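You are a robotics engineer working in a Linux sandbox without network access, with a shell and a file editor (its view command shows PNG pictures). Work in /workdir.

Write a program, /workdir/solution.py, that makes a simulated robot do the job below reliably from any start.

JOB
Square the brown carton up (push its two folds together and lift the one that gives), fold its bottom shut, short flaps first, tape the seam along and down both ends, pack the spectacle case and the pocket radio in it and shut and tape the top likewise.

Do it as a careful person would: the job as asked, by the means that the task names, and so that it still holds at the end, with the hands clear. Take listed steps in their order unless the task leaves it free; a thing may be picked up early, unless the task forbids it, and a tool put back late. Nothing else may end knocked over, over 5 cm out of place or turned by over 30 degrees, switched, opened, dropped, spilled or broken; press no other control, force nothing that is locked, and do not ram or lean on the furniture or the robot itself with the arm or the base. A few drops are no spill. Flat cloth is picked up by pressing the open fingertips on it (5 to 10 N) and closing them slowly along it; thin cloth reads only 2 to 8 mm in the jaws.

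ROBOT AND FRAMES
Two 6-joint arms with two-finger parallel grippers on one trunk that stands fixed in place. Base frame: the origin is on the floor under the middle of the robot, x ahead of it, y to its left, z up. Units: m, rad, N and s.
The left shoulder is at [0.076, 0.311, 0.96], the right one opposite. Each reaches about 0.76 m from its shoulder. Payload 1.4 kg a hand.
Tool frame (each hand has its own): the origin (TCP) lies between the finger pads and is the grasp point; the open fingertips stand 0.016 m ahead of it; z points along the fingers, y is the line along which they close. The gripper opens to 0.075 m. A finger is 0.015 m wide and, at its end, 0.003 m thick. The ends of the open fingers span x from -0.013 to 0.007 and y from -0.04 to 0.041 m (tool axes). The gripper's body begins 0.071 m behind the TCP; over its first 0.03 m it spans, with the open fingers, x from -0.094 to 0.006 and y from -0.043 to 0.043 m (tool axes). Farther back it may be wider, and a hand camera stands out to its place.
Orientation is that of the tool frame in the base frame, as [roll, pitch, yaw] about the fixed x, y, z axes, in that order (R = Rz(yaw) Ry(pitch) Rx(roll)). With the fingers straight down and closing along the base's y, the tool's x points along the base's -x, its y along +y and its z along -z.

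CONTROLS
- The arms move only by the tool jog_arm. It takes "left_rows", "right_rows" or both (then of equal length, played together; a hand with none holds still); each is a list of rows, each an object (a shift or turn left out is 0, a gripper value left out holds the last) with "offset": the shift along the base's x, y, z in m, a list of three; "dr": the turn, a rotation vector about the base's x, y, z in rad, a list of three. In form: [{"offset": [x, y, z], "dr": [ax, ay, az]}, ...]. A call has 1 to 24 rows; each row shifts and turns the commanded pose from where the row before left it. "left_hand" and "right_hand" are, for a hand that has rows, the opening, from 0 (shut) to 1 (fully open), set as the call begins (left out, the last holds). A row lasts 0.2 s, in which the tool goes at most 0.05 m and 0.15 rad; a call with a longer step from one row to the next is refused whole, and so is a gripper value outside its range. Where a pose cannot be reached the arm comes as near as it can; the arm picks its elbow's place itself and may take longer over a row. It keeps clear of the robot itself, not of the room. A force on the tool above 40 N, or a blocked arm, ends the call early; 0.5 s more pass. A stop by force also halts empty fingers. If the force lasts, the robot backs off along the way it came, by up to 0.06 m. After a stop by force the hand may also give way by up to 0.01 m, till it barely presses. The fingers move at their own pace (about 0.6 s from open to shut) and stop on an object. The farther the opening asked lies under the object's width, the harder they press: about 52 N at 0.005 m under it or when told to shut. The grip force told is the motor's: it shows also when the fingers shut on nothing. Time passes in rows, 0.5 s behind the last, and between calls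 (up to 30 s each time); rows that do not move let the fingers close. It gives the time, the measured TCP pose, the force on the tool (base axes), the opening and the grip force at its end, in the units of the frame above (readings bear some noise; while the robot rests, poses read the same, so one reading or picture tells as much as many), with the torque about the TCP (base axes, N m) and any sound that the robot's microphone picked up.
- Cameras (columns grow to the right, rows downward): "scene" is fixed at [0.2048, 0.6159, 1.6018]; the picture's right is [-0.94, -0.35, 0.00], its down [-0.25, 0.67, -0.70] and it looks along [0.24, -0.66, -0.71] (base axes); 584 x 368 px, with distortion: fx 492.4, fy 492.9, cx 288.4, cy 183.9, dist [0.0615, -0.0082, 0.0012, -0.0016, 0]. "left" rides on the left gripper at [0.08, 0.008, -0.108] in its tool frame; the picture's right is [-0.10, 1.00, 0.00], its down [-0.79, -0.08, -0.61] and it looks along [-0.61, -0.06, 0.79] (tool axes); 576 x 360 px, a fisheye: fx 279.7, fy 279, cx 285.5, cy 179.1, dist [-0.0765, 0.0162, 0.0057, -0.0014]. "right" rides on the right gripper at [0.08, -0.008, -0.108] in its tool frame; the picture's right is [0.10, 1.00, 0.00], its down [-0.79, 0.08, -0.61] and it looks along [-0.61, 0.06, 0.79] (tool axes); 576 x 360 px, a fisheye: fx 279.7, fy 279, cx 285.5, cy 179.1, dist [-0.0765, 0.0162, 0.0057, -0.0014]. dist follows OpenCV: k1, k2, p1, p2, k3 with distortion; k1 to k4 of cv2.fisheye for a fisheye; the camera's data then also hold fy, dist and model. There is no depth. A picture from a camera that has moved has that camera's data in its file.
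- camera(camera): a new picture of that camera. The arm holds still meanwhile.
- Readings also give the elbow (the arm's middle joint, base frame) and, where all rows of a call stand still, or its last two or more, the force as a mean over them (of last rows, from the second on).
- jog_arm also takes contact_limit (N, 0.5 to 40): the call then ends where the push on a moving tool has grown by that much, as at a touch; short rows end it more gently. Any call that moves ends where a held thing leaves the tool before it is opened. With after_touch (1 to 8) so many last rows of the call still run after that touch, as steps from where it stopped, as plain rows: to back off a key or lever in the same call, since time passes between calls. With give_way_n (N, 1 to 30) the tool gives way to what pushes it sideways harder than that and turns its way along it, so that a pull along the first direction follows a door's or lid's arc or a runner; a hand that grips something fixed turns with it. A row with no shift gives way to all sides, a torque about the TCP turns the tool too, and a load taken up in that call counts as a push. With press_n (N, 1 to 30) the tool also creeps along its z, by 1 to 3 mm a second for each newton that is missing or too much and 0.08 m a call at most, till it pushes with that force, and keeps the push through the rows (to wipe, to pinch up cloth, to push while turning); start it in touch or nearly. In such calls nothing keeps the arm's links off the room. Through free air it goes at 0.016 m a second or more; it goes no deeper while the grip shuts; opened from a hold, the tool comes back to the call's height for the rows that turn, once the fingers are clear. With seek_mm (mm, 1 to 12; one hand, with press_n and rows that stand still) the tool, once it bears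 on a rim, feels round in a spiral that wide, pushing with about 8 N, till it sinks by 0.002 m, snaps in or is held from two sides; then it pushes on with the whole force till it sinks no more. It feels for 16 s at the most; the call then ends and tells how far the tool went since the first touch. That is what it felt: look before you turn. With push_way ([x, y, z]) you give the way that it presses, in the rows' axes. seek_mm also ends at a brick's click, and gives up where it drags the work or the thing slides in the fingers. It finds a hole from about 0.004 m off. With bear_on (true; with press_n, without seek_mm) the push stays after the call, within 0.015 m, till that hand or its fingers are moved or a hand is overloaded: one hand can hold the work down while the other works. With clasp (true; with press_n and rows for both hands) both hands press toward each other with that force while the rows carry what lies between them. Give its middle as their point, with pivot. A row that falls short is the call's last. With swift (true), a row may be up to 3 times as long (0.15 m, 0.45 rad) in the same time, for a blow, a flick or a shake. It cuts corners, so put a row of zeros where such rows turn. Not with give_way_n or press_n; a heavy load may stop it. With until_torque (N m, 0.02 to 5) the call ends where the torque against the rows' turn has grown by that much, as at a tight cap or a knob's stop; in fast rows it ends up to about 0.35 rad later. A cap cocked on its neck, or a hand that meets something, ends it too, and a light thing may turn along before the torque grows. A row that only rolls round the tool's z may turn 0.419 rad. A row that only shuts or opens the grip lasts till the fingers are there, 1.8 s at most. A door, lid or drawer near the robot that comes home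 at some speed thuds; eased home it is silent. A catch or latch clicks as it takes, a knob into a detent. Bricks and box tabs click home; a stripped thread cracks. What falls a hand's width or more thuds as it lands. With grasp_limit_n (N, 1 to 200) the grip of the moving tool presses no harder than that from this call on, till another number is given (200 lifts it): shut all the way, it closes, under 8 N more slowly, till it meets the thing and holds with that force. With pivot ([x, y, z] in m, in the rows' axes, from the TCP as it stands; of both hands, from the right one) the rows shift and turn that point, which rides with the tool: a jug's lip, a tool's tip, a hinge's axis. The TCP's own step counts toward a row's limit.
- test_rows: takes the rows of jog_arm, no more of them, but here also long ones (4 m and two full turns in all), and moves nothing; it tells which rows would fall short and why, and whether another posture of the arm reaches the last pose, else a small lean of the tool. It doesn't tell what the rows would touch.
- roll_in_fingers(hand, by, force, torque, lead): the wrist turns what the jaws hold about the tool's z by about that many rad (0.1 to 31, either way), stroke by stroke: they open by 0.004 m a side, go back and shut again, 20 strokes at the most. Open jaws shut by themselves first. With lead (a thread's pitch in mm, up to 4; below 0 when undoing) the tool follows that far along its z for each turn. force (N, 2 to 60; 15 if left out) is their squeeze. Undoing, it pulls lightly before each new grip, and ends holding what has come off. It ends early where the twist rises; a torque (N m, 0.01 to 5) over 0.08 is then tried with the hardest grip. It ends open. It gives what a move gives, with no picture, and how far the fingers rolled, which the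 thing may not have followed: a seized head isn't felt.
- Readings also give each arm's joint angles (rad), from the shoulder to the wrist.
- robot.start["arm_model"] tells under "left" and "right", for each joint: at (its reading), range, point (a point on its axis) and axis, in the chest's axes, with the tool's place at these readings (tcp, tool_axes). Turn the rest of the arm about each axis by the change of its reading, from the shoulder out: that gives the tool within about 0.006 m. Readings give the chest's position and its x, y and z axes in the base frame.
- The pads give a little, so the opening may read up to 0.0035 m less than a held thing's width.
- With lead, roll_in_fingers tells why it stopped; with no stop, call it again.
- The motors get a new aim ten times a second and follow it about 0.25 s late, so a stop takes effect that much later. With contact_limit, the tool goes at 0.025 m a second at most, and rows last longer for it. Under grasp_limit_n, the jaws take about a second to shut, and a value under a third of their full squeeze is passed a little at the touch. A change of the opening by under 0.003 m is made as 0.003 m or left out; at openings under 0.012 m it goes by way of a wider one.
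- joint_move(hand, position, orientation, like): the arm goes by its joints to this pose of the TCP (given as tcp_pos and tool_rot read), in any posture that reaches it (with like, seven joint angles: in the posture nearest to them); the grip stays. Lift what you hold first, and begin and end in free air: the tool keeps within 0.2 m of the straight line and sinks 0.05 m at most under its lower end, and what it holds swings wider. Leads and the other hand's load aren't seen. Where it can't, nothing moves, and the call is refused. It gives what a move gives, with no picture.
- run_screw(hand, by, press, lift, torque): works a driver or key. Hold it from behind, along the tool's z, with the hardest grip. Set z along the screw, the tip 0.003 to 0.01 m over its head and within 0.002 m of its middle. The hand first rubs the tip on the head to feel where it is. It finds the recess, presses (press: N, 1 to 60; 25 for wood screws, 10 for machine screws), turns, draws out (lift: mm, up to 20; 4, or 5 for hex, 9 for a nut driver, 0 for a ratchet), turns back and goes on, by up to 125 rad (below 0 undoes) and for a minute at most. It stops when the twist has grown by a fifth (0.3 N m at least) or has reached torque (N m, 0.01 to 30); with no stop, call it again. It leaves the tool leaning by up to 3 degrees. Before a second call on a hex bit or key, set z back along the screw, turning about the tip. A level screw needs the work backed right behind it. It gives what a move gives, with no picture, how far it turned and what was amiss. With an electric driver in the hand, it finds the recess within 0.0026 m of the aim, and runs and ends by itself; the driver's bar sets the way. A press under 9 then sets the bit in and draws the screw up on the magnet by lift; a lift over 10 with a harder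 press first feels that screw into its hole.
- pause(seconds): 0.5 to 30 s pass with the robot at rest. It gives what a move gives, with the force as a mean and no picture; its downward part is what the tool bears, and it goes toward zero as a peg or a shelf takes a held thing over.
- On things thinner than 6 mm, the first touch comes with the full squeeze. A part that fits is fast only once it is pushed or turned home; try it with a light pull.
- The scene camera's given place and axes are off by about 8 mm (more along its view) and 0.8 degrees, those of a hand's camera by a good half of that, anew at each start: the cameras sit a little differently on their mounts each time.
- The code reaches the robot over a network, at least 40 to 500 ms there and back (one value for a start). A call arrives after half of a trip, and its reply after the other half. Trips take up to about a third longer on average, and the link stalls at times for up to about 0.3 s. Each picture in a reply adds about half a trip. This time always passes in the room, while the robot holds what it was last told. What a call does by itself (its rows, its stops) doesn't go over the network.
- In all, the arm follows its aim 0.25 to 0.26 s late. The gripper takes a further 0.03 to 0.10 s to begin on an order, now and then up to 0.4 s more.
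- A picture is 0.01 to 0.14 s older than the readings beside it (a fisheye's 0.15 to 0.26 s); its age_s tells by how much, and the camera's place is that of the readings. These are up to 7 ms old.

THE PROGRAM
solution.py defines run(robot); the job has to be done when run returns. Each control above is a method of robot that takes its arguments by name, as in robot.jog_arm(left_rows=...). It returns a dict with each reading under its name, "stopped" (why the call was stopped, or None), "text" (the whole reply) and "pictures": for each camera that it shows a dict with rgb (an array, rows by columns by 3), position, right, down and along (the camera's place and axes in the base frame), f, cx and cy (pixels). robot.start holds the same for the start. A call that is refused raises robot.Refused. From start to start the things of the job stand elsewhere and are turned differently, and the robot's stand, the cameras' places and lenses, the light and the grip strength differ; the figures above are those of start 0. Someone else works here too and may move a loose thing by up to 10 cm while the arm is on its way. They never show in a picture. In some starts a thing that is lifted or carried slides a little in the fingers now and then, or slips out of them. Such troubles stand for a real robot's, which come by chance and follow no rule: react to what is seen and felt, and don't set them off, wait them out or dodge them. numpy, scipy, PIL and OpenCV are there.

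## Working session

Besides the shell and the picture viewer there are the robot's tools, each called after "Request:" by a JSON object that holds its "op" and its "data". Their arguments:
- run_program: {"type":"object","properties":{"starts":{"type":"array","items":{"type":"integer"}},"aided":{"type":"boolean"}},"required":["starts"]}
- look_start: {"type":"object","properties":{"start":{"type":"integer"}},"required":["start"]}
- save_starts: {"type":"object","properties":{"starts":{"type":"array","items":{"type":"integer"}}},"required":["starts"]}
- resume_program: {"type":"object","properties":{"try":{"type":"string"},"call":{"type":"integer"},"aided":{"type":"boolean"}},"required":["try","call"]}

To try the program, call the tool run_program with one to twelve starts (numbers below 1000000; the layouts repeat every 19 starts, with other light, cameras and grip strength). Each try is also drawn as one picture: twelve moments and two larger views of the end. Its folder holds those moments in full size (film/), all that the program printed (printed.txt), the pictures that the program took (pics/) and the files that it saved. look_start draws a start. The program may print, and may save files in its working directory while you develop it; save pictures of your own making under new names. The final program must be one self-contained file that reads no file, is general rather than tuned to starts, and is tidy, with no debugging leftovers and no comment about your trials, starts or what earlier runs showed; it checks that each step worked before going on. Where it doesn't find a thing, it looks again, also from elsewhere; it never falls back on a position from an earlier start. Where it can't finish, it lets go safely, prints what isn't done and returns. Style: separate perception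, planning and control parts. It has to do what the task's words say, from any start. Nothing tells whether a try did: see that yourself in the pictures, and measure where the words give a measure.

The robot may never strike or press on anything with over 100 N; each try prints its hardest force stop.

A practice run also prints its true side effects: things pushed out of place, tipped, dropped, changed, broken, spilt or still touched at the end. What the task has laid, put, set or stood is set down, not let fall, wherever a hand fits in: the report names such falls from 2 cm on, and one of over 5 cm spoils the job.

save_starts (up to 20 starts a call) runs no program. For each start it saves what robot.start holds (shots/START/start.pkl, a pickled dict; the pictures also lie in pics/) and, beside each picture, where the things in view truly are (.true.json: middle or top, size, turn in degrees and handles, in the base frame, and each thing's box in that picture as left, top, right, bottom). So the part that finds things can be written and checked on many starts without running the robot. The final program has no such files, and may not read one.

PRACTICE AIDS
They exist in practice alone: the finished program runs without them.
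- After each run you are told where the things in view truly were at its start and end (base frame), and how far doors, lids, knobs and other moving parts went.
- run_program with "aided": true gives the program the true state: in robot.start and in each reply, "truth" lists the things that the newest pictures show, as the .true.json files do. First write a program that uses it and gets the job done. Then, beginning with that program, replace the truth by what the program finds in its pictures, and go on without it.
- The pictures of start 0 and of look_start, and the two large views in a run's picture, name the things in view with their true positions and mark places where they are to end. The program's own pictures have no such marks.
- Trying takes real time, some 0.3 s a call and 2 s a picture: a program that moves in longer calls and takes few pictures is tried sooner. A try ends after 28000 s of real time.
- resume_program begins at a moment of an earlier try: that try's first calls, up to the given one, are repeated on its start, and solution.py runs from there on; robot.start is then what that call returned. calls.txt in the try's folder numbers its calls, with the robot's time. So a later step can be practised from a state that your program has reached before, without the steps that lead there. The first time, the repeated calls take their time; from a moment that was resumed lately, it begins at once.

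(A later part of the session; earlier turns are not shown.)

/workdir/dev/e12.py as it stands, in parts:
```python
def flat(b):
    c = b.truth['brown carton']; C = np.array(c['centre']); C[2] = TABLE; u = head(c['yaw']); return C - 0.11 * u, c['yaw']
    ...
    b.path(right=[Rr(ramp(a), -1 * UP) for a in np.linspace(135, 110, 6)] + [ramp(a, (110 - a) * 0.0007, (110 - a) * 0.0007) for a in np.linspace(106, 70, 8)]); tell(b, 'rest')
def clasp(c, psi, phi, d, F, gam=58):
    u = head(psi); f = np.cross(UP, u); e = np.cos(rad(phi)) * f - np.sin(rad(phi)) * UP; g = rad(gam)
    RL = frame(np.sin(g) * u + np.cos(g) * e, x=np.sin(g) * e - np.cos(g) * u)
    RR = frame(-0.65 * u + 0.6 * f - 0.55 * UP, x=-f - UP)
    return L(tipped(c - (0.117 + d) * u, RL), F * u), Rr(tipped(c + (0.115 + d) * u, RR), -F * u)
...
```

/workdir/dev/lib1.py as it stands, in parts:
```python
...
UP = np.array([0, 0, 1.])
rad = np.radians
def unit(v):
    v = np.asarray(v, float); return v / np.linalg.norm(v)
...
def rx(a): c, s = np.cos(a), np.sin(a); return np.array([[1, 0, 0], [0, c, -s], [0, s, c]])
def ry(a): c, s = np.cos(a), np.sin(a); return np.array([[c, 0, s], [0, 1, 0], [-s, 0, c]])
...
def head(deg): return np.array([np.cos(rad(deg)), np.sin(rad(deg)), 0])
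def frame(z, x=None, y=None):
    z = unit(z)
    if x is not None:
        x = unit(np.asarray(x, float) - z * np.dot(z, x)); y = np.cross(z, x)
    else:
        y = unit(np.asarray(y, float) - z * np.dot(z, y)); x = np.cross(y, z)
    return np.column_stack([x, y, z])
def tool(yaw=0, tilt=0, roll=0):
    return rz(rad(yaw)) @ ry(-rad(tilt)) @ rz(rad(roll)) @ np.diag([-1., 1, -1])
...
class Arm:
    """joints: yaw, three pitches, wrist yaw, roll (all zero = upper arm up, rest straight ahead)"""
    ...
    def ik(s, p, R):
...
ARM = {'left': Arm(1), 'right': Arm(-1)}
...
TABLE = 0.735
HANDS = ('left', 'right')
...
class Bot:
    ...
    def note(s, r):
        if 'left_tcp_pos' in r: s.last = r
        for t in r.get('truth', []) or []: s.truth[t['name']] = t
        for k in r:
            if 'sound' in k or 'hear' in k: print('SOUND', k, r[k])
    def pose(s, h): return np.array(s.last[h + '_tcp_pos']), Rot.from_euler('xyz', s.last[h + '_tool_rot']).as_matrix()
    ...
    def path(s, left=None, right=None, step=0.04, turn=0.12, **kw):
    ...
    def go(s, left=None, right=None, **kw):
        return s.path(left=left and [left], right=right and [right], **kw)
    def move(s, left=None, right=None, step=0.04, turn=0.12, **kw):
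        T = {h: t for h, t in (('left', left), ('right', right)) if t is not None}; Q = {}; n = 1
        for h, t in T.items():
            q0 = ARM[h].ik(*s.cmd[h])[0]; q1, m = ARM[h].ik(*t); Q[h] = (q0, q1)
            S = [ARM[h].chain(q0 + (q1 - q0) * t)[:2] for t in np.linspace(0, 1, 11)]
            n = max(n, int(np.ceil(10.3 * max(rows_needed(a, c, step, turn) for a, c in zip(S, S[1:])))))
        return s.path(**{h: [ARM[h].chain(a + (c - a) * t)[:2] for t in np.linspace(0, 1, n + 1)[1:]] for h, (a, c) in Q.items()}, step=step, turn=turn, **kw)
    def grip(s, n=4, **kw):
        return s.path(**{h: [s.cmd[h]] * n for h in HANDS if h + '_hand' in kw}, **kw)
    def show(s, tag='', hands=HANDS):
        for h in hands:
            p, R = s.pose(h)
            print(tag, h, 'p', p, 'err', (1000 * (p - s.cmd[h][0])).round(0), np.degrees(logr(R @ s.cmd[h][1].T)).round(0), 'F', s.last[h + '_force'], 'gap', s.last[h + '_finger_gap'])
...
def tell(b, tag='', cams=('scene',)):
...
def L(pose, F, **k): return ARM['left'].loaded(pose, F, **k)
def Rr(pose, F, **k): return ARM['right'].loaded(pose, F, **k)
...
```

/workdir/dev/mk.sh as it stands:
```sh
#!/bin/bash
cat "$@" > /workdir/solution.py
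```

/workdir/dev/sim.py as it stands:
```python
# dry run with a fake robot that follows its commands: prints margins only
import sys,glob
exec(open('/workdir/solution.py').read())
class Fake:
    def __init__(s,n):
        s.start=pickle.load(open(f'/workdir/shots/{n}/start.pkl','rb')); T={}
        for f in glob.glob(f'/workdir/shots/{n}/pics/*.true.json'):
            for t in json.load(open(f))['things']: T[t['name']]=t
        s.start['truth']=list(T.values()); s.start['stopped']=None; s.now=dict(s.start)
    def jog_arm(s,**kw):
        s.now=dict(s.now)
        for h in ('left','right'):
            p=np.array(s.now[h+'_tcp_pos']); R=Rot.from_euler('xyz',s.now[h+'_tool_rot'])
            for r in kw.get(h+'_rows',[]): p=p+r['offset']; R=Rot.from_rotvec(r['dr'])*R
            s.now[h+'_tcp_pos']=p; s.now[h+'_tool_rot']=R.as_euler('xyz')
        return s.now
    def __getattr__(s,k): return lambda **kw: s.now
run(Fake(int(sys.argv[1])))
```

View /workdir/pics/m.png

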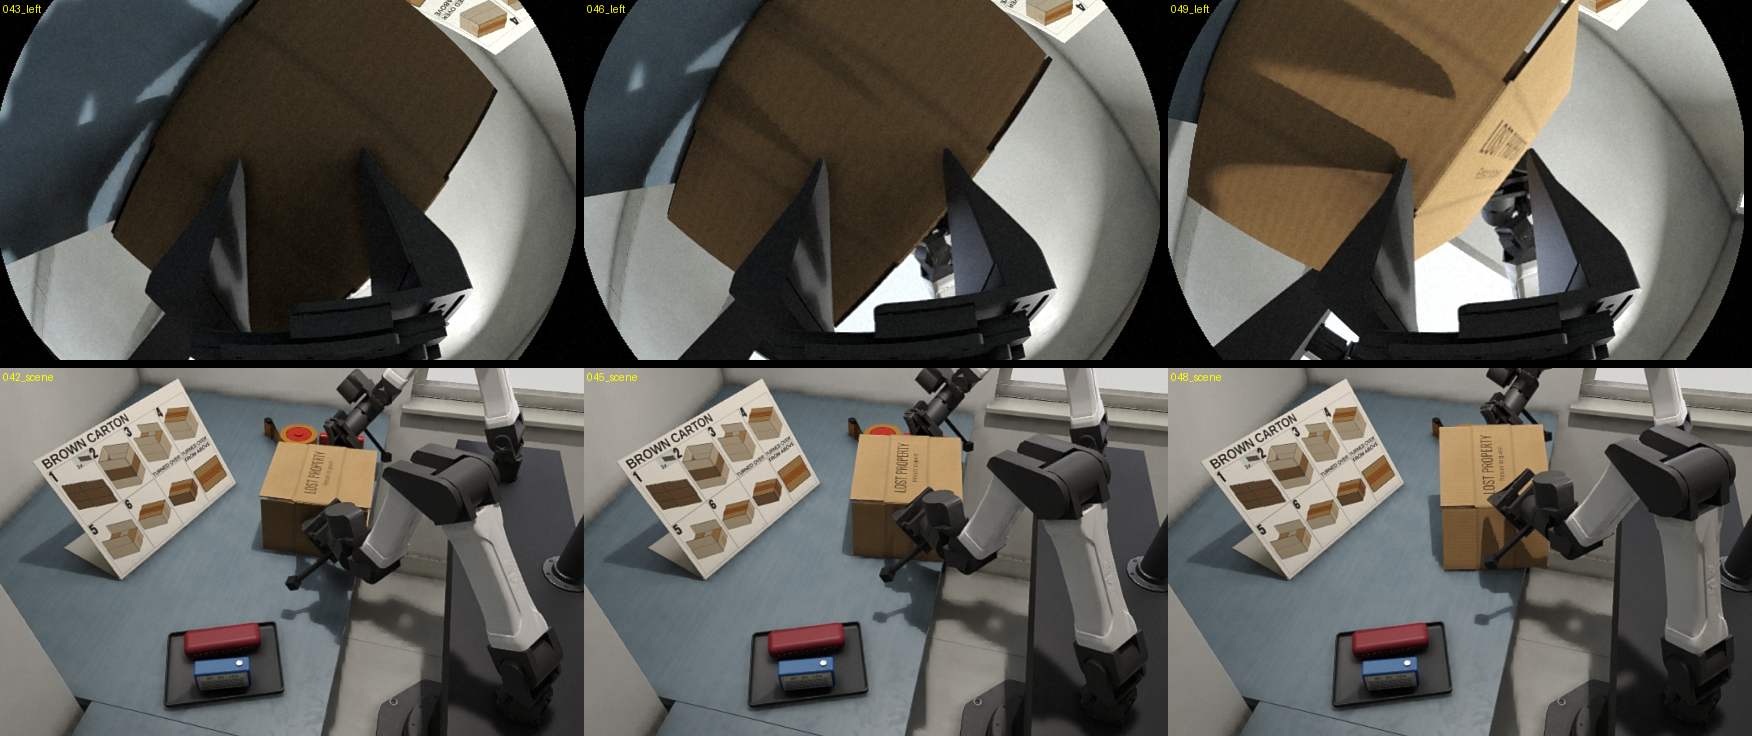

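```bash
cd /workdir/dev; python - <<'E'
s=open('e11.py').read()
i=s.index('def clasp(')
new='''def lead(P, R, inward, gap=0):
    T = np.array([[x, 0, 0.016] for x in (-0.013, 0.007)]) @ R.T
    k = T @ inward; t = T.mean(0) if abs(k[0] - k[1]) < 0.002 else T[np.argmax(k)]
    return P - t, R
def test(b, name, RLf, gap, F):
    A, y = flat(b); u = head(y); f = np.cross(UP, u); c = A + 0.11 * u + 0.078 * UP
    RL = RLf(u, f); RR = frame(-0.65 * u + 0.6 * f - 0.55 * UP, x=-f - UP)
    def P(d, F, z=0): return L(lead(c + z * UP - (0.114 + d) * u, RL, u), F * u), Rr(lead(c + z * UP + (0.115 + d) * u, RR, -u), -F * u)
    b.move(*P(0.04, 0, 0.03), left_hand=gap / 0.075, right_hand=0); b.go(*P(0.02, 0), step=0.02); b.go(*P(0, F), step=0.008); tell(b, name)
    for z in (0.015, 0.04):
        b.go(*P(0, F, z), step=0.008); tell(b, str(z))
    b.show(); b.note(b.r.pause(seconds=3)); tell(b, 'wait', ('scene', 'left'))
    b.go(*P(0, F, 0), step=0.008); b.go(*P(0.04, 0), step=0.01); tell(b, 'down')
def ori(phi, gam, sgn):
    def g(u, f):
        e = np.cos(rad(phi)) * f - np.sin(rad(phi)) * UP; a = rad(gam)
        return frame(np.sin(a) * u + np.cos(a) * e, x=sgn * (np.sin(a) * e - np.cos(a) * u))
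    return g
def run(robot):
    b = Bot(robot); tell(b)
    test(b, 'closed', lambda u, f: frame(0.65 * u + 0.6 * f - 0.55 * UP, x=-f - UP), 0, 5)
    test(b, 'flat side', ori(70, 45, -1), 0.06, 5)
    test(b, 'phi70', ori(70, 62, 1), 0.06, 5)
'''
open('e12.py','w').write(s[:i]+new)
E
./mk.sh lib1.py e12.py; python sim.py 11 | grep -a -i -E "margin|error"
```

```text
(no output)
```

Request:
{"op": "resume_program", "data": {"try": "023_start11", "call": 27, "aided": true}}

```text
start 11: the program ran to its end; ended at 123 s after 44 calls; force stops 0; side effects: none; picture: runs/025_start11/film.png
truly, at the start (base frame, m): brown carton middle [0.494, -0.051, 0.737], turned -87.0 degrees; spectacle case middle [0.577, 0.24, 0.757], turned 114.0 degrees; brown carton inside top [0.455, -0.053, 0.813], turned -87.0 degrees; pocket radio middle [0.546, 0.316, 0.77], turned -160.0 degrees; brown carton back bottom flap middle [0.418, -0.205, 0.746], turned to 0.0 degrees (shut 90.0, open 0.0); red tape gun middle [0.56, -0.484, 0.764], turned 4.0 degrees; brown carton back wall middle [0.502, -0.201, 0.746], turned to 178.0 degrees (shut 90.0, open 0.0); brown carton back top flap middle [0.586, -0.197, 0.746], turned to 0.0 degrees (shut 90.0, open 0.0)
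truly, at the end (base frame, m): brown carton middle [0.452, -0.133, 0.737], turned -87.0 degrees; spectacle case middle [0.577, 0.24, 0.757], turned 114.0 degrees; pocket radio middle [0.546, 0.316, 0.77], turned -160.0 degrees; brown carton right wall middle [0.457, -0.244, 0.814], turned to 90.9 degrees (shut 90.0, open 0.0); brown carton left wall middle [0.447, -0.02, 0.814], turned to 90.9 degrees (shut 90.0, open 0.0); brown carton right bottom flap middle [0.377, -0.247, 0.814], turned to 1.3 degrees (shut 90.0, open 0.0); brown carton left bottom flap middle [0.367, -0.025, 0.814], turned to 1.5 degrees (shut 90.0, open 0.0); brown carton left top flap middle [0.526, -0.018, 0.814], turned to 1.1 degrees (shut 90.0, open 0.0); brown carton right top flap middle [0.536, -0.24, 0.814], turned to -0.1 degrees (shut 90.0, open 0.0); brown carton back wall middle [0.452, -0.131, 0.89], turned to 89.1 degrees (shut 90.0, open 0.0); brown carton back bottom flap middle [0.368, -0.135, 0.89], turned to 0.0 degrees (shut 90.0, open 0.0); brown carton front bottom flap middle [0.368, -0.137, 0.737], turned to 0.3 degrees (shut 90.0, open 0.0); brown carton back top flap middle [0.535, -0.127, 0.89], turned to -0.0 degrees (shut 90.0, open 0.0); brown carton front top flap middle [0.535, -0.13, 0.737], turned to 0.0 degrees (shut 90.0, open 0.0); red tape gun middle [0.56, -0.484, 0.764], turned 4.0 degrees; lost property tray middle [0.562, 0.277, 0.742], turned 112.0 degrees
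truly, parts that move: brown carton back bottom flap turns from 90 (shut) to 0 (open) degrees: 0 at the start, 0 to 0 on the way, 0 at the end; brown carton back wall turns from 90 (shut) to 0 (open) degrees: 178 at the start, 84.5 to 178 on the way, 89.1 at the end; brown carton back top flap turns from 90 (shut) to 0 (open) degrees: 0 at the start, 0 to 0 on the way, -0 at the end; brown carton right wall turns from 90 (shut) to 0 (open) degrees: 90.9 at the start, 67.8 to 95.5 on the way, 90.9 at the end; brown carton left wall turns from 90 (shut) to 0 (open) degrees: 90.9 at the start, 67.8 to 95.5 on the way, 90.9 at the end; brown carton right top flap turns from 90 (shut) to 0 (open) degrees: -0.1 at the start, -0.1 to -0.1 on the way, -0.1 at the end; brown carton left bottom flap turns from 90 (shut) to 0 (open) degrees: -0 at the start, -0 to 2.6 on the way, 1.5 at the end; brown carton right bottom flap turns from 90 (shut) to 0 (open) degrees: -0.1 at the start, -0.1 to 2.3 on the way, 1.3 at the end
[] t=59 c=[0.466, -0.166, 0.737] yaw=-89.0 tilt=0 lw=91 F [0.6, -1.2, 0.1] [-1.6, 0.4, -0.2]
[closed] t=67 lw=86 F [-1.8, 5.7, 0.9] [1.3, -6.2, -0.6]
[0.015] t=69 lw=83 F [1.9, 2.8, -2.3] [-2.2, -3.4, -1.0]
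[0.04] t=71 lw=81 F [0.1, 3.8, -2.6] [-0.1, -4.0, -0.5]
 left p [ 0.4435 -0.0434  0.8568] err [ -2.  22. -20.] [4. 2. 2.] F [0.1, 3.8, -2.6] gap 0.0
 right p [ 0.4532 -0.2853  0.8562] err [  7. -16.  -7.] [-3. -1. -2.] F [-0.1, -4.0, -0.5] gap 0.0
[wait] t=75 c=[0.451, -0.158, 0.767] yaw=-87.0 tilt=11 lw=81 F [0.4, 4.4, -1.6] [-0.3, -4.4, -1.6]
[down] t=80 c=[0.466, -0.154, 0.737] yaw=-89.0 tilt=0 lw=81 F [0.5, -0.9, -0.9] [-0.5, -0.3, 0.1]
LOW MARGIN {'left': -0.02, 'right': 0.61}
[flat side] t=88 c=[0.457, -0.138, 0.737] yaw=-86.0 tilt=0 lw=82 F [-4.1, 5.7, 2.2] [1.0, -4.4, -0.5]
LOW MARGIN {'left': -0.02, 'right': 0.61}
[0.015] t=89 c=[0.456, -0.139, 0.742] yaw=-86.0 tilt=3 lw=80 F [2.9, 2.3, -2.3] [2.5, -3.9, -1.4]
LOW MARGIN {'left': -0.02, 'right': 0.61}
STOP None far as the arm can: row 4 (row 4: joint 6 at its end (1 is at the shoulder); short by 0.006 m and 0.017 rad)']
[0.04] t=91 c=[0.455, -0.137, 0.755] yaw=-86.0 tilt=9 lw=72 F [-0.6, 3.4, -0.3] [-1.6, -1.5, -1.1]
 left p [ 0.4569 -0.028   0.8609] err [0. 0. 0.] [0. 0. 0.] F [-0.6, 3.4, -0.3] gap 0.0596
 right p [ 0.4512 -0.27    0.8555] err [0. 0. 0.] [0. 0. 0.] F [-1.6, -1.5, -1.1] gap 0.0
[wait] t=95 c=[0.455, -0.137, 0.755] yaw=-86.0 tilt=10 lw=72 F [-1.0, 2.7, -0.9] [-0.1, -3.1, -0.6]
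LOW MARGIN {'left': -0.02, 'right': 0.61}
STOP None far as the arm can: row 4 (row 4: joint 6 at its end (1 is at the shoulder); short by 0.008 m and 0.017 rad)']
[down] t=100 lw=72 F [2.3, -0.9, 0.0] [-1.3, 1.0, -0.3]
[phi70] t=110 lw=96 lbf=3 F [-2.5, 8.8, -2.0] [1.0, -9.2, 1.2]
[0.015] t=112 lw=94 lbf=3 F [0.2, 7.6, -1.0] [1.3, -7.8, -1.3]
[0.04] t=114 lw=78 F [2.1, 7.1, -1.7] [1.5, -6.8, -0.4]
 left p [ 0.4415 -0.0032  0.84  ] err [ -1.  18. -24.] [7. 3. 5.] F [2.1, 7.1, -1.7] gap 0.0596
 right p [ 0.445  -0.2478  0.8568] err [ 4. -6. -6.] [-1. -1. -0.] F [1.5, -6.8, -0.4] gap 0.0
[wait] t=118 c=[0.447, -0.123, 0.754] yaw=-84.0 tilt=9 lw=78 F [0.1, 7.2, -0.1] [-0.1, -7.1, 1.0]
[down] t=123 c=[0.452, -0.133, 0.737] yaw=-87.0 tilt=0 lw=91 F [1.6, -0.4, 0.1] [0.7, 0.6, -0.4]
```

```bash
cd /workdir/dev; cat > e13.py <<'E'
def flat(b):
    c = b.truth['brown carton']; C = np.array(c['centre']); C[2] = TABLE; u = head(c['yaw']); return C - 0.11 * u, c['yaw']
def low(P, R, gap):
    T = np.array([[x, y, 0.016] for x in (-0.013, 0.007) for y in (-gap / 2 - 0.003, gap / 2 + 0.003)]) @ R.T
    k = T[:, 2]; t = T[k < k.min() + 0.001].mean(0)
    return P - t, R
def run(robot):
    b = Bot(robot); A, y = flat(b); u = head(y); f = np.cross(UP, u)
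    hold = low(A + 0.03 * u + 0.01 * UP - 0.03 * f, tool(-20, 25), 0)
    b.move(left=(hold[0] + 0.04 * UP, hold[1]), left_hand=0); b.go(left=L(hold, -22 * UP), step=0.015)
    for name, R, gap in (('vertical', tool(0, 0), 0), ('+x', tool(0, 30), 0), ('-x', tool(180, -30, 0) if 0 else tool(0, 25, 0) @ ry(rad(0)), 0.05), ('y edge', tool(0, 10) @ rx(rad(35)), 0), ('x- edge', tool(20, 28, 110), 0), ('x+ edge', tool(-20, 28, -70), 0)):
        P = A + 0.27 * u + 0.011 * UP - 0.03 * f; F = 12
        b.move(right=low(P + 0.04 * UP, R, gap), right_hand=gap / 0.075); b.go(right=Rr(low(P, R, gap), -F * UP), step=0.015); o = []
        for d, s in ((0.02, 1), (-0.02, -1), (0.02, 1)):
            b.go(right=Rr(low(P + d * u, R, gap), -F * UP + s * 7 * u), step=0.012); b.note(robot.pause(seconds=0.5))
            Fm = np.array(b.last['right_force']); o.append((round(float(Fm @ u), 1), round(float(Fm[2]), 1), round(float((b.pose('right')[0] - low(P, R, gap)[0]) @ u) * 1000)))
        print(name, R[:, 0].round(2), R[:, 2].round(2), o)
        b.go(right=Rr(low(P, R, gap), -F * UP), step=0.02); b.go(right=low(P + 0.04 * UP, R, gap), step=0.02)
    tell(b)
E
./mk.sh lib1.py e13.py; python sim.py 11 | grep -a -i -E "margin|error|edge|x "
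```

```text
+x [-0.87  0.   -0.5 ] [ 0.5   0.   -0.87] [(-0.5, -0.4, 62), (-0.5, -0.4, -48), (-0.5, -0.4, 62)]
-x [-0.91  0.   -0.42] [ 0.42  0.   -0.91] [(-0.5, -0.4, 61), (-0.5, -0.4, -50), (-0.5, -0.4, 61)]
y edge [-0.98  0.   -0.17] [ 0.14 -0.57 -0.81] [(-0.5, -0.4, 40), (-0.5, -0.4, -73), (-0.5, -0.4, 40)]
x- edge [ 0.61 -0.78  0.16] [ 0.44  0.16 -0.88] [(-0.5, -0.4, 62), (-0.5, -0.4, -47), (-0.5, -0.4, 62)]
x+ edge [ 0.04  0.99 -0.16] [ 0.44 -0.16 -0.88] [(-0.5, -0.4, 61), (-0.5, -0.4, -46), (-0.5, -0.4, 61)]
```

Request:
{"op": "run_program", "data": {"starts": [11], "aided": true}}

```text
start 11: the program ran to its end; ended at 127 s after 64 calls; force stops 0; side effects: carton left bottom is still touched; picture: runs/026_start11/film.png
truly, at the start (base frame, m): brown carton middle [0.494, -0.051, 0.737], turned -87.0 degrees; spectacle case middle [0.577, 0.24, 0.757], turned 114.0 degrees; brown carton inside top [0.455, -0.053, 0.813], turned -87.0 degrees; pocket radio middle [0.546, 0.316, 0.77], turned -160.0 degrees; brown carton back bottom flap middle [0.418, -0.205, 0.746], turned to 0.0 degrees (shut 90.0, open 0.0); red tape gun middle [0.56, -0.484, 0.764], turned 4.0 degrees; brown carton back wall middle [0.502, -0.201, 0.746], turned to 178.0 degrees (shut 90.0, open 0.0); brown carton back top flap middle [0.586, -0.197, 0.746], turned to 0.0 degrees (shut 90.0, open 0.0)
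truly, at the end (base frame, m): brown carton middle [0.503, -0.059, 0.737], turned -85.0 degrees; spectacle case middle [0.577, 0.24, 0.757], turned 114.0 degrees; brown carton inside top [0.463, -0.062, 0.813], turned -85.0 degrees; pocket radio middle [0.546, 0.316, 0.77], turned -160.0 degrees; brown carton back bottom flap middle [0.432, -0.216, 0.746], turned to 0.5 degrees (shut 90.0, open 0.0); brown carton back wall middle [0.516, -0.208, 0.746], turned to 178.0 degrees (shut 90.0, open 0.0); brown carton left bottom flap middle [0.42, -0.031, 0.743], turned to 0.2 degrees (shut 90.0, open 0.0); brown carton left wall middle [0.5, -0.024, 0.743], turned to 2.1 degrees (shut 90.0, open 0.0); brown carton front bottom flap middle [0.419, -0.066, 0.737], turned to 0.0 degrees (shut 90.0, open 0.0); brown carton back top flap middle [0.599, -0.201, 0.746], turned to 0.0 degrees (shut 90.0, open 0.0); brown carton left top flap middle [0.579, -0.017, 0.743], turned to 0.0 degrees (shut 90.0, open 0.0); brown carton front top flap middle [0.586, -0.052, 0.737], turned to -0.0 degrees (shut 90.0, open 0.0); lost property tray middle [0.562, 0.277, 0.742], turned 112.0 degrees; red tape gun middle [0.56, -0.484, 0.764], turned 4.0 degrees; carton leaflet middle [0.883, -0.101, 0.868], turned -109.0 degrees
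truly, parts that move: brown carton back bottom flap turns from 90 (shut) to 0 (open) degrees: 0 at the start, 0 to 0.5 on the way, 0.5 at the end; brown carton back wall turns from 90 (shut) to 0 (open) degrees: 178 at the start, 178 to 178 on the way, 178 at the end; brown carton back top flap turns from 90 (shut) to 0 (open) degrees: 0 at the start, 0 to 0 on the way, 0 at the end; brown carton left wall turns from 90 (shut) to 0 (open) degrees: 2 at the start, 2 to 2.1 on the way, 2.1 at the end; brown carton left bottom flap turns from 90 (shut) to 0 (open) degrees: 0 at the start, 0 to 0.2 on the way, 0.2 at the end; brown carton front bottom flap turns from 90 (shut) to 0 (open) degrees: 0 at the start, 0 to 0.1 on the way, 0 at the end; brown carton left top flap turns from 90 (shut) to 0 (open) degrees: 0 at the start, 0 to 0 on the way, 0 at the end; brown carton front top flap turns from 90 (shut) to 0 (open) degrees: 0 at the start, 0 to 0 on the way, -0 at the end
vertical [-1.  0.  0.] [ 0.  0. -1.] [(-7.1, 12.2, 14), (6.8, 12.0, -16), (-7.7, 11.9, 17)]
+x [-0.87  0.   -0.5 ] [ 0.5   0.   -0.87] [(-9.2, 21.3, 11), (10.0, 18.1, -4), (-9.3, 17.8, 10)]
-x [-0.91  0.   -0.42] [ 0.42  0.   -0.91] [(-8.2, 14.5, 17), (5.3, 12.1, -27), (-6.0, 13.7, 15)]
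y edge [-0.98  0.   -0.17] [ 0.14 -0.57 -0.81] [(-5.3, 9.4, 19), (6.6, 10.3, -25), (-4.0, 9.1, 20)]
x- edge [ 0.61 -0.78  0.16] [ 0.44  0.16 -0.88] [(-7.7, 19.4, 17), (5.7, 15.6, -23), (-6.5, 11.3, 18)]
x+ edge [ 0.04  0.99 -0.16] [ 0.44 -0.16 -0.88] [(-9.5, 21.5, 9), (10.4, 21.7, -8), (-8.7, 17.0, 12)]
[] t=126 c=[0.503, -0.059, 0.737] yaw=-85.0 tilt=0 lw=2 F [-2.1, 1.2, 26.6] [-1.5, 0.0, 0.0]
```

```bash
cd /workdir/dev
cat > s3.py <<'E'
exec(open('lib1.py').read())
def pinch(c, psi, th, chi, sgn, off, depth=0.028):
    u = head(psi); f = np.cross(UP, u); t = rad(th); g = np.cos(t) * f - np.sin(t) * UP; n = np.sin(t) * f + np.cos(t) * UP
    return c + 0.0766 * n - (0.122 - depth) * g + off * u, frame(np.cos(rad(chi)) * g + np.sin(rad(chi)) * u, y=sgn * n)
if __name__ == '__main__':
  for c0 in ([.46,-.16],[.42,-.05],[.42,-.25]):
   for psi1 in (-90,-62):
    res=[]
    for h in HANDS:
      for chi in range(-60,61,10):
        for sgn in (1,-1):
          for off in (-0.06,0,0.06):
            m=9; xm=9
            for t in np.linspace(0,1,10):
                th=100*t; c=np.array([c0[0],c0[1],TABLE+0.078+0.09*min(1,t*2.5)-0.04*max(0,t-0.7)/0.3])
                p,R=pinch(c,-90+(psi1+90)*t,th,chi,sgn,off); m=min(m,ARM[h].ik(p,R)[1]); xm=min(xm,(p-R@ARM[h].TCP)[0])
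            res.append((round(m,2),h,chi,sgn,off,round(xm,2)))
    res.sort(reverse=True); print(c0,psi1,[tuple(map(lambda v: v if isinstance(v,str) else float(v),r)) for r in res[:5]])
E
python s3.py
```

```text
[0.46, -0.16] -90 [(-0.2, 'left', 50.0, -1.0, -0.06, 0.29), (-0.3, 'left', 60.0, 1.0, -0.06, 0.24), (-0.33, 'left', 60.0, -1.0, -0.06, 0.32), (-0.35, 'left', 50.0, -1.0, 0.0, 0.29), (-0.37, 'right', -60.0, 1.0, 0.0, 0.32)]
[0.46, -0.16] -62 [(0.07, 'left', 60.0, 1.0, 0.0, 0.24), (0.02, 'left', 50.0, 1.0, 0.0, 0.23), (-0.01, 'left', 40.0, 1.0, -0.06, 0.21), (-0.06, 'left', 50.0, 1.0, -0.06, 0.23), (-0.09, 'left', 60.0, 1.0, 0.06, 0.24)]
[0.42, -0.05] -90 [(-0.14, 'left', 60.0, 1.0, 0.06, 0.2), (-0.19, 'left', 40.0, -1.0, 0.06, 0.23), (-0.27, 'left', 60.0, -1.0, 0.0, 0.28), (-0.27, 'left', 50.0, -1.0, 0.06, 0.25), (-0.29, 'left', 50.0, 1.0, 0.0, 0.19)]
[0.42, -0.05] -62 [(-0.03, 'left', 40.0, 1.0, 0.06, 0.17), (-0.09, 'left', 50.0, 1.0, 0.06, 0.19), (-0.14, 'left', 60.0, 1.0, 0.06, 0.2), (-0.14, 'left', 30.0, 1.0, 0.0, 0.16), (-0.21, 'left', 10.0, 1.0, -0.06, 0.15)]
[0.42, -0.25] -90 [(-0.35, 'left', 60.0, 1.0, -0.06, 0.2), (-0.42, 'left', 50.0, -1.0, -0.06, 0.25), (-0.43, 'right', -60.0, 1.0, 0.0, 0.28), (-0.43, 'left', 40.0, -1.0, -0.06, 0.23), (-0.46, 'right', 20.0, -1.0, -0.06, 0.18)]
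[0.42, -0.25] -62 [(0.16, 'left', 50.0, 1.0, -0.06, 0.19), (0.15, 'left', 60.0, 1.0, 0.0, 0.2), (0.11, 'left', 60.0, 1.0, -0.06, 0.2), (-0.12, 'left', 40.0, 1.0, -0.06, 0.17), (-0.24, 'left', 50.0, 1.0, 0.0, 0.19)]
```

```bash
cd /workdir/dev; cat > s4.py <<'E'
exec(open('s3.py').read().split('if __name__')[0])
def hp(c,psi,th,thh,chi,sgn,off):
    return pinch(c,psi,th,chi,sgn,off)[0], pinch(c,psi,thh,chi,sgn,off)[1]
for h,chis in (('left',(20,40,60)),('right',(-60,-40,-20,0))):
  for chi in chis:
    for sgn in (1,-1):
        o=[]
        for c0,psi,th,thh in (([.46,-.16,.813],-90,0,0),([.46,-.16,.813],-90,0,20),([.46,-.16,.813],-65,0,0),([.46,-.16,.813],-65,0,20),([.42,-.14,.857],-62,90,75),([.42,-.14,.857],-62,90,90),([.42,-.14,.857],-90,90,90)):
            best=max(((ARM[h].ik(*hp(np.array(c0),psi,th,thh,chi,sgn,off)),off) for off in (-.07,0,.07)),key=lambda r:r[0][1])
            (q,m),off=best; j=np.argmin(np.minimum(q-Arm.LO,Arm.HI-q))+1
            o.append(f'{m:5.2f}(j{j},{off*100:2.0f})')
        print(h,chi,sgn,' '.join(o))
E
python s4.py
```

```text
left 20 1  0.49(j6, 7)  0.76(j5,-7)  0.15(j5, 0)  0.35(j5,-7)  0.19(j4,-7) -0.03(j4,-7) -0.59(j4,-7)
left 20 -1  0.33(j4, 7)  0.12(j6,-7)  0.19(j5, 7) -0.50(j6, 7) -0.64(j6,-7) -0.66(j6,-7) -0.10(j6,-7)
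left 40 1  0.39(j4, 7)  0.86(j6, 7)  0.49(j6, 0)  0.60(j5, 0)  0.97(j4,-7)  0.75(j4,-7) -0.06(j3,-7)
left 40 -1  0.26(j4, 7)  0.22(j6,-7)  0.49(j6, 7) -0.05(j6, 7) -0.58(j6,-7) -0.69(j6,-7) -0.11(j6,-7)
left 60 1  0.28(j4, 7)  0.60(j4, 7)  0.49(j6, 7)  0.73(j6, 7)  1.14(j3,-7)  1.13(j5,-7)  0.51(j5,-7)
left 60 -1  0.28(j4, 7)  0.23(j4,-7)  0.43(j4, 7)  0.11(j6,-7) -0.61(j6,-7) -0.80(j6,-7) -0.26(j6,-7)
right -60 1 -0.30(j4, 7)  0.30(j4, 0) -0.16(j4,-7)  0.18(j5, 0)  0.15(j4,-7) -0.21(j4,-7)  0.49(j5, 0)
right -60 -1 -0.67(j4,-7)  0.14(j3, 7) -0.23(j4, 0) -0.27(j6, 7)  0.12(j6,-7) -0.30(j4,-7)  0.54(j5,-7)
right -40 1 -0.59(j4, 7)  0.22(j3, 7) -0.07(j4, 7)  0.38(j3,-7)  0.41(j4,-7) -0.04(j4,-7)  0.41(j4, 0)
right -40 -1 -0.68(j4,-7)  0.13(j3,-7) -0.41(j4, 7)  0.07(j3,-7)  0.40(j6,-7) -0.09(j4,-7)  0.40(j4,-7)
right -20 1 -0.71(j4,-7)  0.12(j3,-7) -0.29(j4, 7)  0.46(j5, 7)  0.49(j4,-7) -0.01(j4,-7)  0.26(j4, 0)
right -20 -1 -0.49(j4,-7)  0.28(j3,-7) -0.69(j4, 7)  0.13(j6, 7)  0.49(j4,-7) -0.07(j4,-7)  0.14(j4, 7)
right 0 1 -0.60(j4,-7)  0.13(j6,-7) -0.55(j4, 7)  0.25(j3, 7)  0.48(j4,-7) -0.06(j4,-7)  0.09(j4, 7)
right 0 -1 -0.26(j4,-7)  0.54(j3,-7) -0.88(j4,-7)  0.05(j3,-7)  0.48(j4, 0) -0.06(j4, 0)  0.02(j4, 7)
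```

```bash
cd /workdir/dev; cat > s4.py <<'E'
exec(open('s3.py').read().split('if __name__')[0])
for c0,c1 in (([.46,-.16],[.43,-.14]),([.42,-.05],[.42,-.05]),([.44,-.25],[.42,-.2])):
  for psi1 in (-75,-62,-50):
    o=[]
    for chi in (35,45,55):
        for off in (-0.03,0.03):
            M=[]
            for t in np.linspace(0,1,11):
                th=90*t; z=TABLE+0.078*np.cos(rad(th))+0.122*np.sin(rad(th))+0.02*(0<t<1); xy=np.array(c0)+(np.array(c1)-c0)*min(1,2*t)
                c=np.r_[xy,z]; psi=-90+(psi1+90)*min(1,t*2.5)
                p,R=pinch(c,psi,th,chi,1,off); R=pinch(c,psi,th+10*t,chi,1,off)[1]; q,m=ARM['left'].ik(p,R); M.append((m,t,np.argmin(np.minimum(q-Arm.LO,Arm.HI-q))+1))
            m,t,j=min(M); o.append(f'{chi}/{off*100:.0f}: {m:5.2f}(t{t:.1f} j{j})')
    print(c0,psi1,' '.join(o))
E
python s4.py
```

```text
[0.46, -0.16] -75 35/-3: -0.33(t1.0 j3) 35/3: -0.75(t1.0 j3) 45/-3:  0.04(t1.0 j3) 45/3: -0.37(t1.0 j3) 55/-3:  0.00(t0.0 j4) 55/3:  0.02(t1.0 j3)
[0.46, -0.16] -62 35/-3:  0.02(t0.9 j4) 35/3: -0.47(t0.9 j3) 45/-3:  0.05(t0.0 j4) 45/3: -0.06(t0.9 j3) 55/-3:  0.00(t0.0 j4) 55/3:  0.18(t0.0 j4)
[0.46, -0.16] -50 35/-3:  0.12(t0.0 j4) 35/3: -0.37(t0.7 j3) 45/-3:  0.05(t0.0 j4) 45/3:  0.06(t0.7 j3) 55/-3:  0.00(t0.0 j4) 55/3:  0.18(t0.0 j4)
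[0.42, -0.05] -75 35/-3: -0.29(t0.0 j4) 35/3: -0.23(t1.0 j4) 45/-3: -0.38(t0.0 j4) 45/3: -0.16(t0.0 j4) 55/-3: -0.43(t0.0 j4) 55/3: -0.22(t0.0 j4)
[0.42, -0.05] -62 35/-3: -0.29(t0.0 j4) 35/3: -0.08(t0.0 j4) 45/-3: -0.38(t0.0 j4) 45/3: -0.16(t0.0 j4) 55/-3: -0.43(t0.0 j4) 55/3: -0.22(t0.0 j4)
[0.42, -0.05] -50 35/-3: -0.29(t0.0 j4) 35/3: -0.08(t0.0 j4) 45/-3: -0.38(t0.0 j4) 45/3: -0.16(t0.0 j4) 55/-3: -0.43(t0.0 j4) 55/3: -0.22(t0.0 j4)
[0.44, -0.25] -75 35/-3: -0.57(t1.0 j3) 35/3: -1.03(t1.0 j3) 45/-3: -0.18(t1.0 j3) 45/3: -0.63(t1.0 j3) 55/-3:  0.21(t1.0 j3) 55/3: -0.24(t1.0 j3)
[0.44, -0.25] -62 35/-3: -0.27(t0.9 j3) 35/3: -0.78(t0.9 j3) 45/-3:  0.15(t0.9 j3) 45/3: -0.37(t0.9 j3) 55/-3:  0.24(t0.0 j4) 55/3:  0.04(t0.9 j3)
[0.44, -0.25] -50 35/-3: -0.42(t0.4 j3) 35/3: -0.91(t0.4 j3) 45/-3:  0.07(t0.4 j3) 45/3: -0.44(t0.4 j3) 55/-3:  0.24(t0.0 j4) 55/3: -0.01(t0.4 j3)
```

```bash
cd /workdir/dev; cat > lib2.py <<'E'
def flat(b):
    c = b.truth['brown carton']; C = np.array(c['centre']); C[2] = TABLE; u = head(c['yaw']); return C - 0.11 * u, c['yaw']
def sweep(b, at, AA, **kw):
    P = [at(a) for a in AA]; return b.path([p[0] for p in P], [p[1] for p in P], **kw)
def pinch(c, psi, th, thh, chi=50, off=-0.02, depth=0.026):
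    u = head(psi); f = np.cross(UP, u)
    def gn(t): return np.cos(t) * f - np.sin(t) * UP, np.sin(t) * f + np.cos(t) * UP
    g, n = gn(rad(th)); g2, n2 = gn(rad(thh))
    return c + 0.0766 * n - 0.0456 * g - (0.076 - depth) * g2 + off * u, frame(np.cos(rad(chi)) * g2 + np.sin(rad(chi)) * u, y=n2)
def where(b, tag='', cams=('scene',)):
    S = tell(b, tag, cams); W = {n.split()[2]: np.array(t['centre']) for n, t in S.items() if n.endswith('wall')}
    if 'brown carton' in S: W['front'] = np.array(S['brown carton']['centre'])
    print('   ', {k: v.round(3).tolist() for k, v in W.items()})
    return S
def roll_over(b, c0, psi0, c1, psi1, far=0.122):
    p, R = pinch(c0, psi0, 0, 0)[0], pinch(c0, psi0, 0, 15)[1]; d = unit(R[:, 2] * [1, 1, 0])
    b.move(left=(p - 0.09 * d + 0.03 * UP, R), left_hand=0.85); b.go(left=(p - 0.07 * d, R)); b.go(left=(p, R), step=0.015)
    b.grip(6, left_hand=0); b.show('grip', ['left']); where(b, 'grip', ('scene', 'left'))
    def at(t):
        th = 90 * t; s = min(1, t / 0.65); psi = psi0 + (psi1 - psi0) * min(1, t * 2.5); f = np.cross(UP, head(psi))
        e0 = c0 + far * np.cross(UP, head(psi0)); e1 = c1 - 0.078 * f; e = e0 + (e1 - e0) * s; e[2] = TABLE + np.interp(t, [0, 0.15, 0.6, 0.75, 1], [0, 0.025, 0.025, 0.005, 0])
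        c = e + f * (0.078 * np.sin(rad(th)) - far * np.cos(rad(th))) + UP * (0.078 * np.cos(rad(th)) + far * np.sin(rad(th)))
        return L(pinch(c, psi, th, th + np.interp(t, [0, 0.2, 0.6, 0.85, 1], [15, 5, 12, 12, 0])), 1.0 * UP * (t < 0.8))
    for k in range(4):
        b.path(left=[at(t) for t in np.linspace(k / 4, k / 4 + 0.25, 9)[1:]], step=0.02); where(b, f't{k + 1}')
    b.show('end', ['left']); b.grip(4, left_hand=0.5); p, R = b.cmd['left']; b.go(left=(p - 0.04 * R[:, 2] + 0.03 * UP, R), step=0.02); where(b, 'set')
E
cat > e12.py <<'E'
def run(robot):
    b = Bot(robot); tell(b)
    A, y = flat(b); c = A + 0.11 * head(y) + 0.078 * UP
    b.move(right=(np.array([0.30, -0.42, 1.0]), tool(0, 20)))
    roll_over(b, c, y, np.array([0.42, -0.10, TABLE + 0.122]), -62)
E
./mk.sh lib1.py lib2.py e12.py; cat > simr.py <<'E'
# dry run from a given state:  simr.py x y yaw
import sys
src=open('sim.py').read().replace("run(Fake(int(sys.argv[1])))","")
exec(src); F=Fake(11)
for t in F.start['truth']:
    if t['name']=='brown carton': t['centre']=[float(sys.argv[1]),float(sys.argv[2]),0.737]; t['yaw']=float(sys.argv[3])
run(F)
E
python simr.py .466 -.166 -89 | grep -a -i -E "margin|error"
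```

```text
(no output)
```

Request:
{"op": "resume_program", "data": {"try": "023_start11", "call": 27, "aided": true}}

```text
start 11: the program ran to its end; ended at 92 s after 20 calls; force stops 0; side effects: none; picture: runs/027_start11/film.png
truly, at the start (base frame, m): brown carton middle [0.494, -0.051, 0.737], turned -87.0 degrees; spectacle case middle [0.577, 0.24, 0.757], turned 114.0 degrees; brown carton inside top [0.455, -0.053, 0.813], turned -87.0 degrees; pocket radio middle [0.546, 0.316, 0.77], turned -160.0 degrees; brown carton back bottom flap middle [0.418, -0.205, 0.746], turned to 0.0 degrees (shut 90.0, open 0.0); red tape gun middle [0.56, -0.484, 0.764], turned 4.0 degrees; brown carton back wall middle [0.502, -0.201, 0.746], turned to 178.0 degrees (shut 90.0, open 0.0); brown carton back top flap middle [0.586, -0.197, 0.746], turned to 0.0 degrees (shut 90.0, open 0.0)
truly, at the end (base frame, m): brown carton middle [0.36, -0.16, 0.856], turned -61.0 degrees; spectacle case middle [0.577, 0.24, 0.757], turned 114.0 degrees; brown carton inside top [0.427, -0.123, 0.896], turned -61.0 degrees; pocket radio middle [0.546, 0.316, 0.77], turned -160.0 degrees; brown carton left bottom flap middle [0.379, -0.038, 0.936], turned to -1.4 degrees (shut 90.0, open 0.0); brown carton back bottom flap middle [0.506, -0.112, 0.94], turned to -1.1 degrees (shut 90.0, open 0.0); brown carton left wall middle [0.379, -0.038, 0.856], turned to 78.8 degrees (shut 90.0, open 0.0); brown carton back wall middle [0.506, -0.113, 0.856], turned to 101.2 degrees (shut 90.0, open 0.0); brown carton front bottom flap middle [0.36, -0.16, 0.94], turned to 0.3 degrees (shut 90.0, open 0.0); brown carton right bottom flap middle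 [0.486, -0.235, 0.936], turned to -0.1 degrees (shut 90.0, open 0.0); brown carton left top flap middle [0.379, -0.039, 0.777], turned to 1.1 degrees (shut 90.0, open 0.0); brown carton back top flap middle [0.505, -0.113, 0.773], turned to 0.0 degrees (shut 90.0, open 0.0); brown carton right wall middle [0.486, -0.235, 0.856], turned to 78.8 degrees (shut 90.0, open 0.0); brown carton front top flap middle [0.36, -0.16, 0.773], turned to 1.0 degrees (shut 90.0, open 0.0); brown carton right top flap middle [0.486, -0.235, 0.777], turned to -0.1 degrees (shut 90.0, open 0.0); red tape gun middle [0.56, -0.484, 0.764], turned 4.0 degrees
truly, parts that move: brown carton back bottom flap turns from 90 (shut) to 0 (open) degrees: 0 at the start, -10.9 to 0 on the way, -1.1 at the end; brown carton back wall turns from 90 (shut) to 0 (open) degrees: 178 at the start, 89.1 to 178 on the way, 101.2 at the end; brown carton back top flap turns from 90 (shut) to 0 (open) degrees: 0 at the start, 0 to 0 on the way, 0 at the end; brown carton right wall turns from 90 (shut) to 0 (open) degrees: 90.9 at the start, 65.1 to 90.9 on the way, 78.8 at the end; brown carton left wall turns from 90 (shut) to 0 (open) degrees: 90.9 at the start, 65.1 to 90.9 on the way, 78.8 at the end; brown carton right top flap turns from 90 (shut) to 0 (open) degrees: -0.1 at the start, -0.1 to -0.1 on the way, -0.1 at the end; brown carton left bottom flap turns from 90 (shut) to 0 (open) degrees: -0 at the start, -1.6 to 0.2 on the way, -1.4 at the end; brown carton right bottom flap turns from 90 (shut) to 0 (open) degrees: -0.1 at the start, -0.1 to -0.1 on the way, -0.1 at the end
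[] t=59 c=[0.466, -0.166, 0.737] yaw=-89.0 tilt=0 lw=91 F [0.6, -1.2, 0.1] [-1.6, 0.4, -0.2]
grip left p [ 0.3688 -0.1477  0.9022] err [-1. -0. 13.] [-1. -2. -1.] F [-0.2, 0.4, 0.7] gap 0.0026
[grip] t=76 c=[0.457, -0.157, 0.74] yaw=-88.0 tilt=3 kbf=-11 lw=65 F [-0.2, 0.4, 0.7] [-0.1, -0.2, 1.0]
    {'back': [0.467, -0.219, 0.879], 'left': [0.458, -0.076, 0.81], 'right': [0.466, -0.3, 0.809], 'front': [0.457, -0.157, 0.74]}
[t1] t=79 kbf=-4 lw=79 F [1.5, -3.8, -2.2] [0.6, -0.8, 0.0]
    {'back': [0.461, -0.211, 0.934], 'left': [0.389, -0.101, 0.869], 'right': [0.463, -0.312, 0.863]}
[t2] t=82 c=[0.327, -0.213, 0.851] yaw=-61.0 tilt=51 kbf=-4 lw=79 F [0.6, -1.3, -0.9] [0.7, -0.6, 0.8]
    {'back': [0.444, -0.181, 0.945], 'left': [0.331, -0.099, 0.9], 'right': [0.44, -0.295, 0.896], 'front': [0.327, -0.213, 0.851]}
[t3] t=84 c=[0.312, -0.184, 0.867] yaw=-60.0 tilt=76 kbf=-4 lw=79 F [-2.8, 4.5, -2.8] [-0.1, -0.5, 0.3]
    {'back': [0.453, -0.137, 0.904], 'left': [0.327, -0.063, 0.889], 'right': [0.438, -0.258, 0.881], 'front': [0.312, -0.184, 0.867]}
[t4] t=87 c=[0.36, -0.162, 0.859] yaw=-61.0 tilt=90 lbf=-2 lw=79 F [0.5, -0.3, 0.1] [-0.4, -0.7, 0.3]
    {'back': [0.506, -0.114, 0.859], 'left': [0.38, -0.04, 0.861], 'right': [0.487, -0.236, 0.857], 'front': [0.36, -0.162, 0.859]}
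end left p [ 0.4734 -0.0477  0.9625] err [-5. -1. 10.] [-1. -0. -1.] F [0.5, -0.3, 0.1] gap 0.0026
[set] t=91 c=[0.36, -0.16, 0.856] yaw=-61.0 tilt=90 lw=79 F [0.5, -0.3, -0.7] [0.7, -0.5, 1.6]
    {'left': [0.379, -0.038, 0.856], 'back': [0.506, -0.113, 0.856], 'right': [0.486, -0.235, 0.856], 'front': [0.36, -0.16, 0.856]}
```

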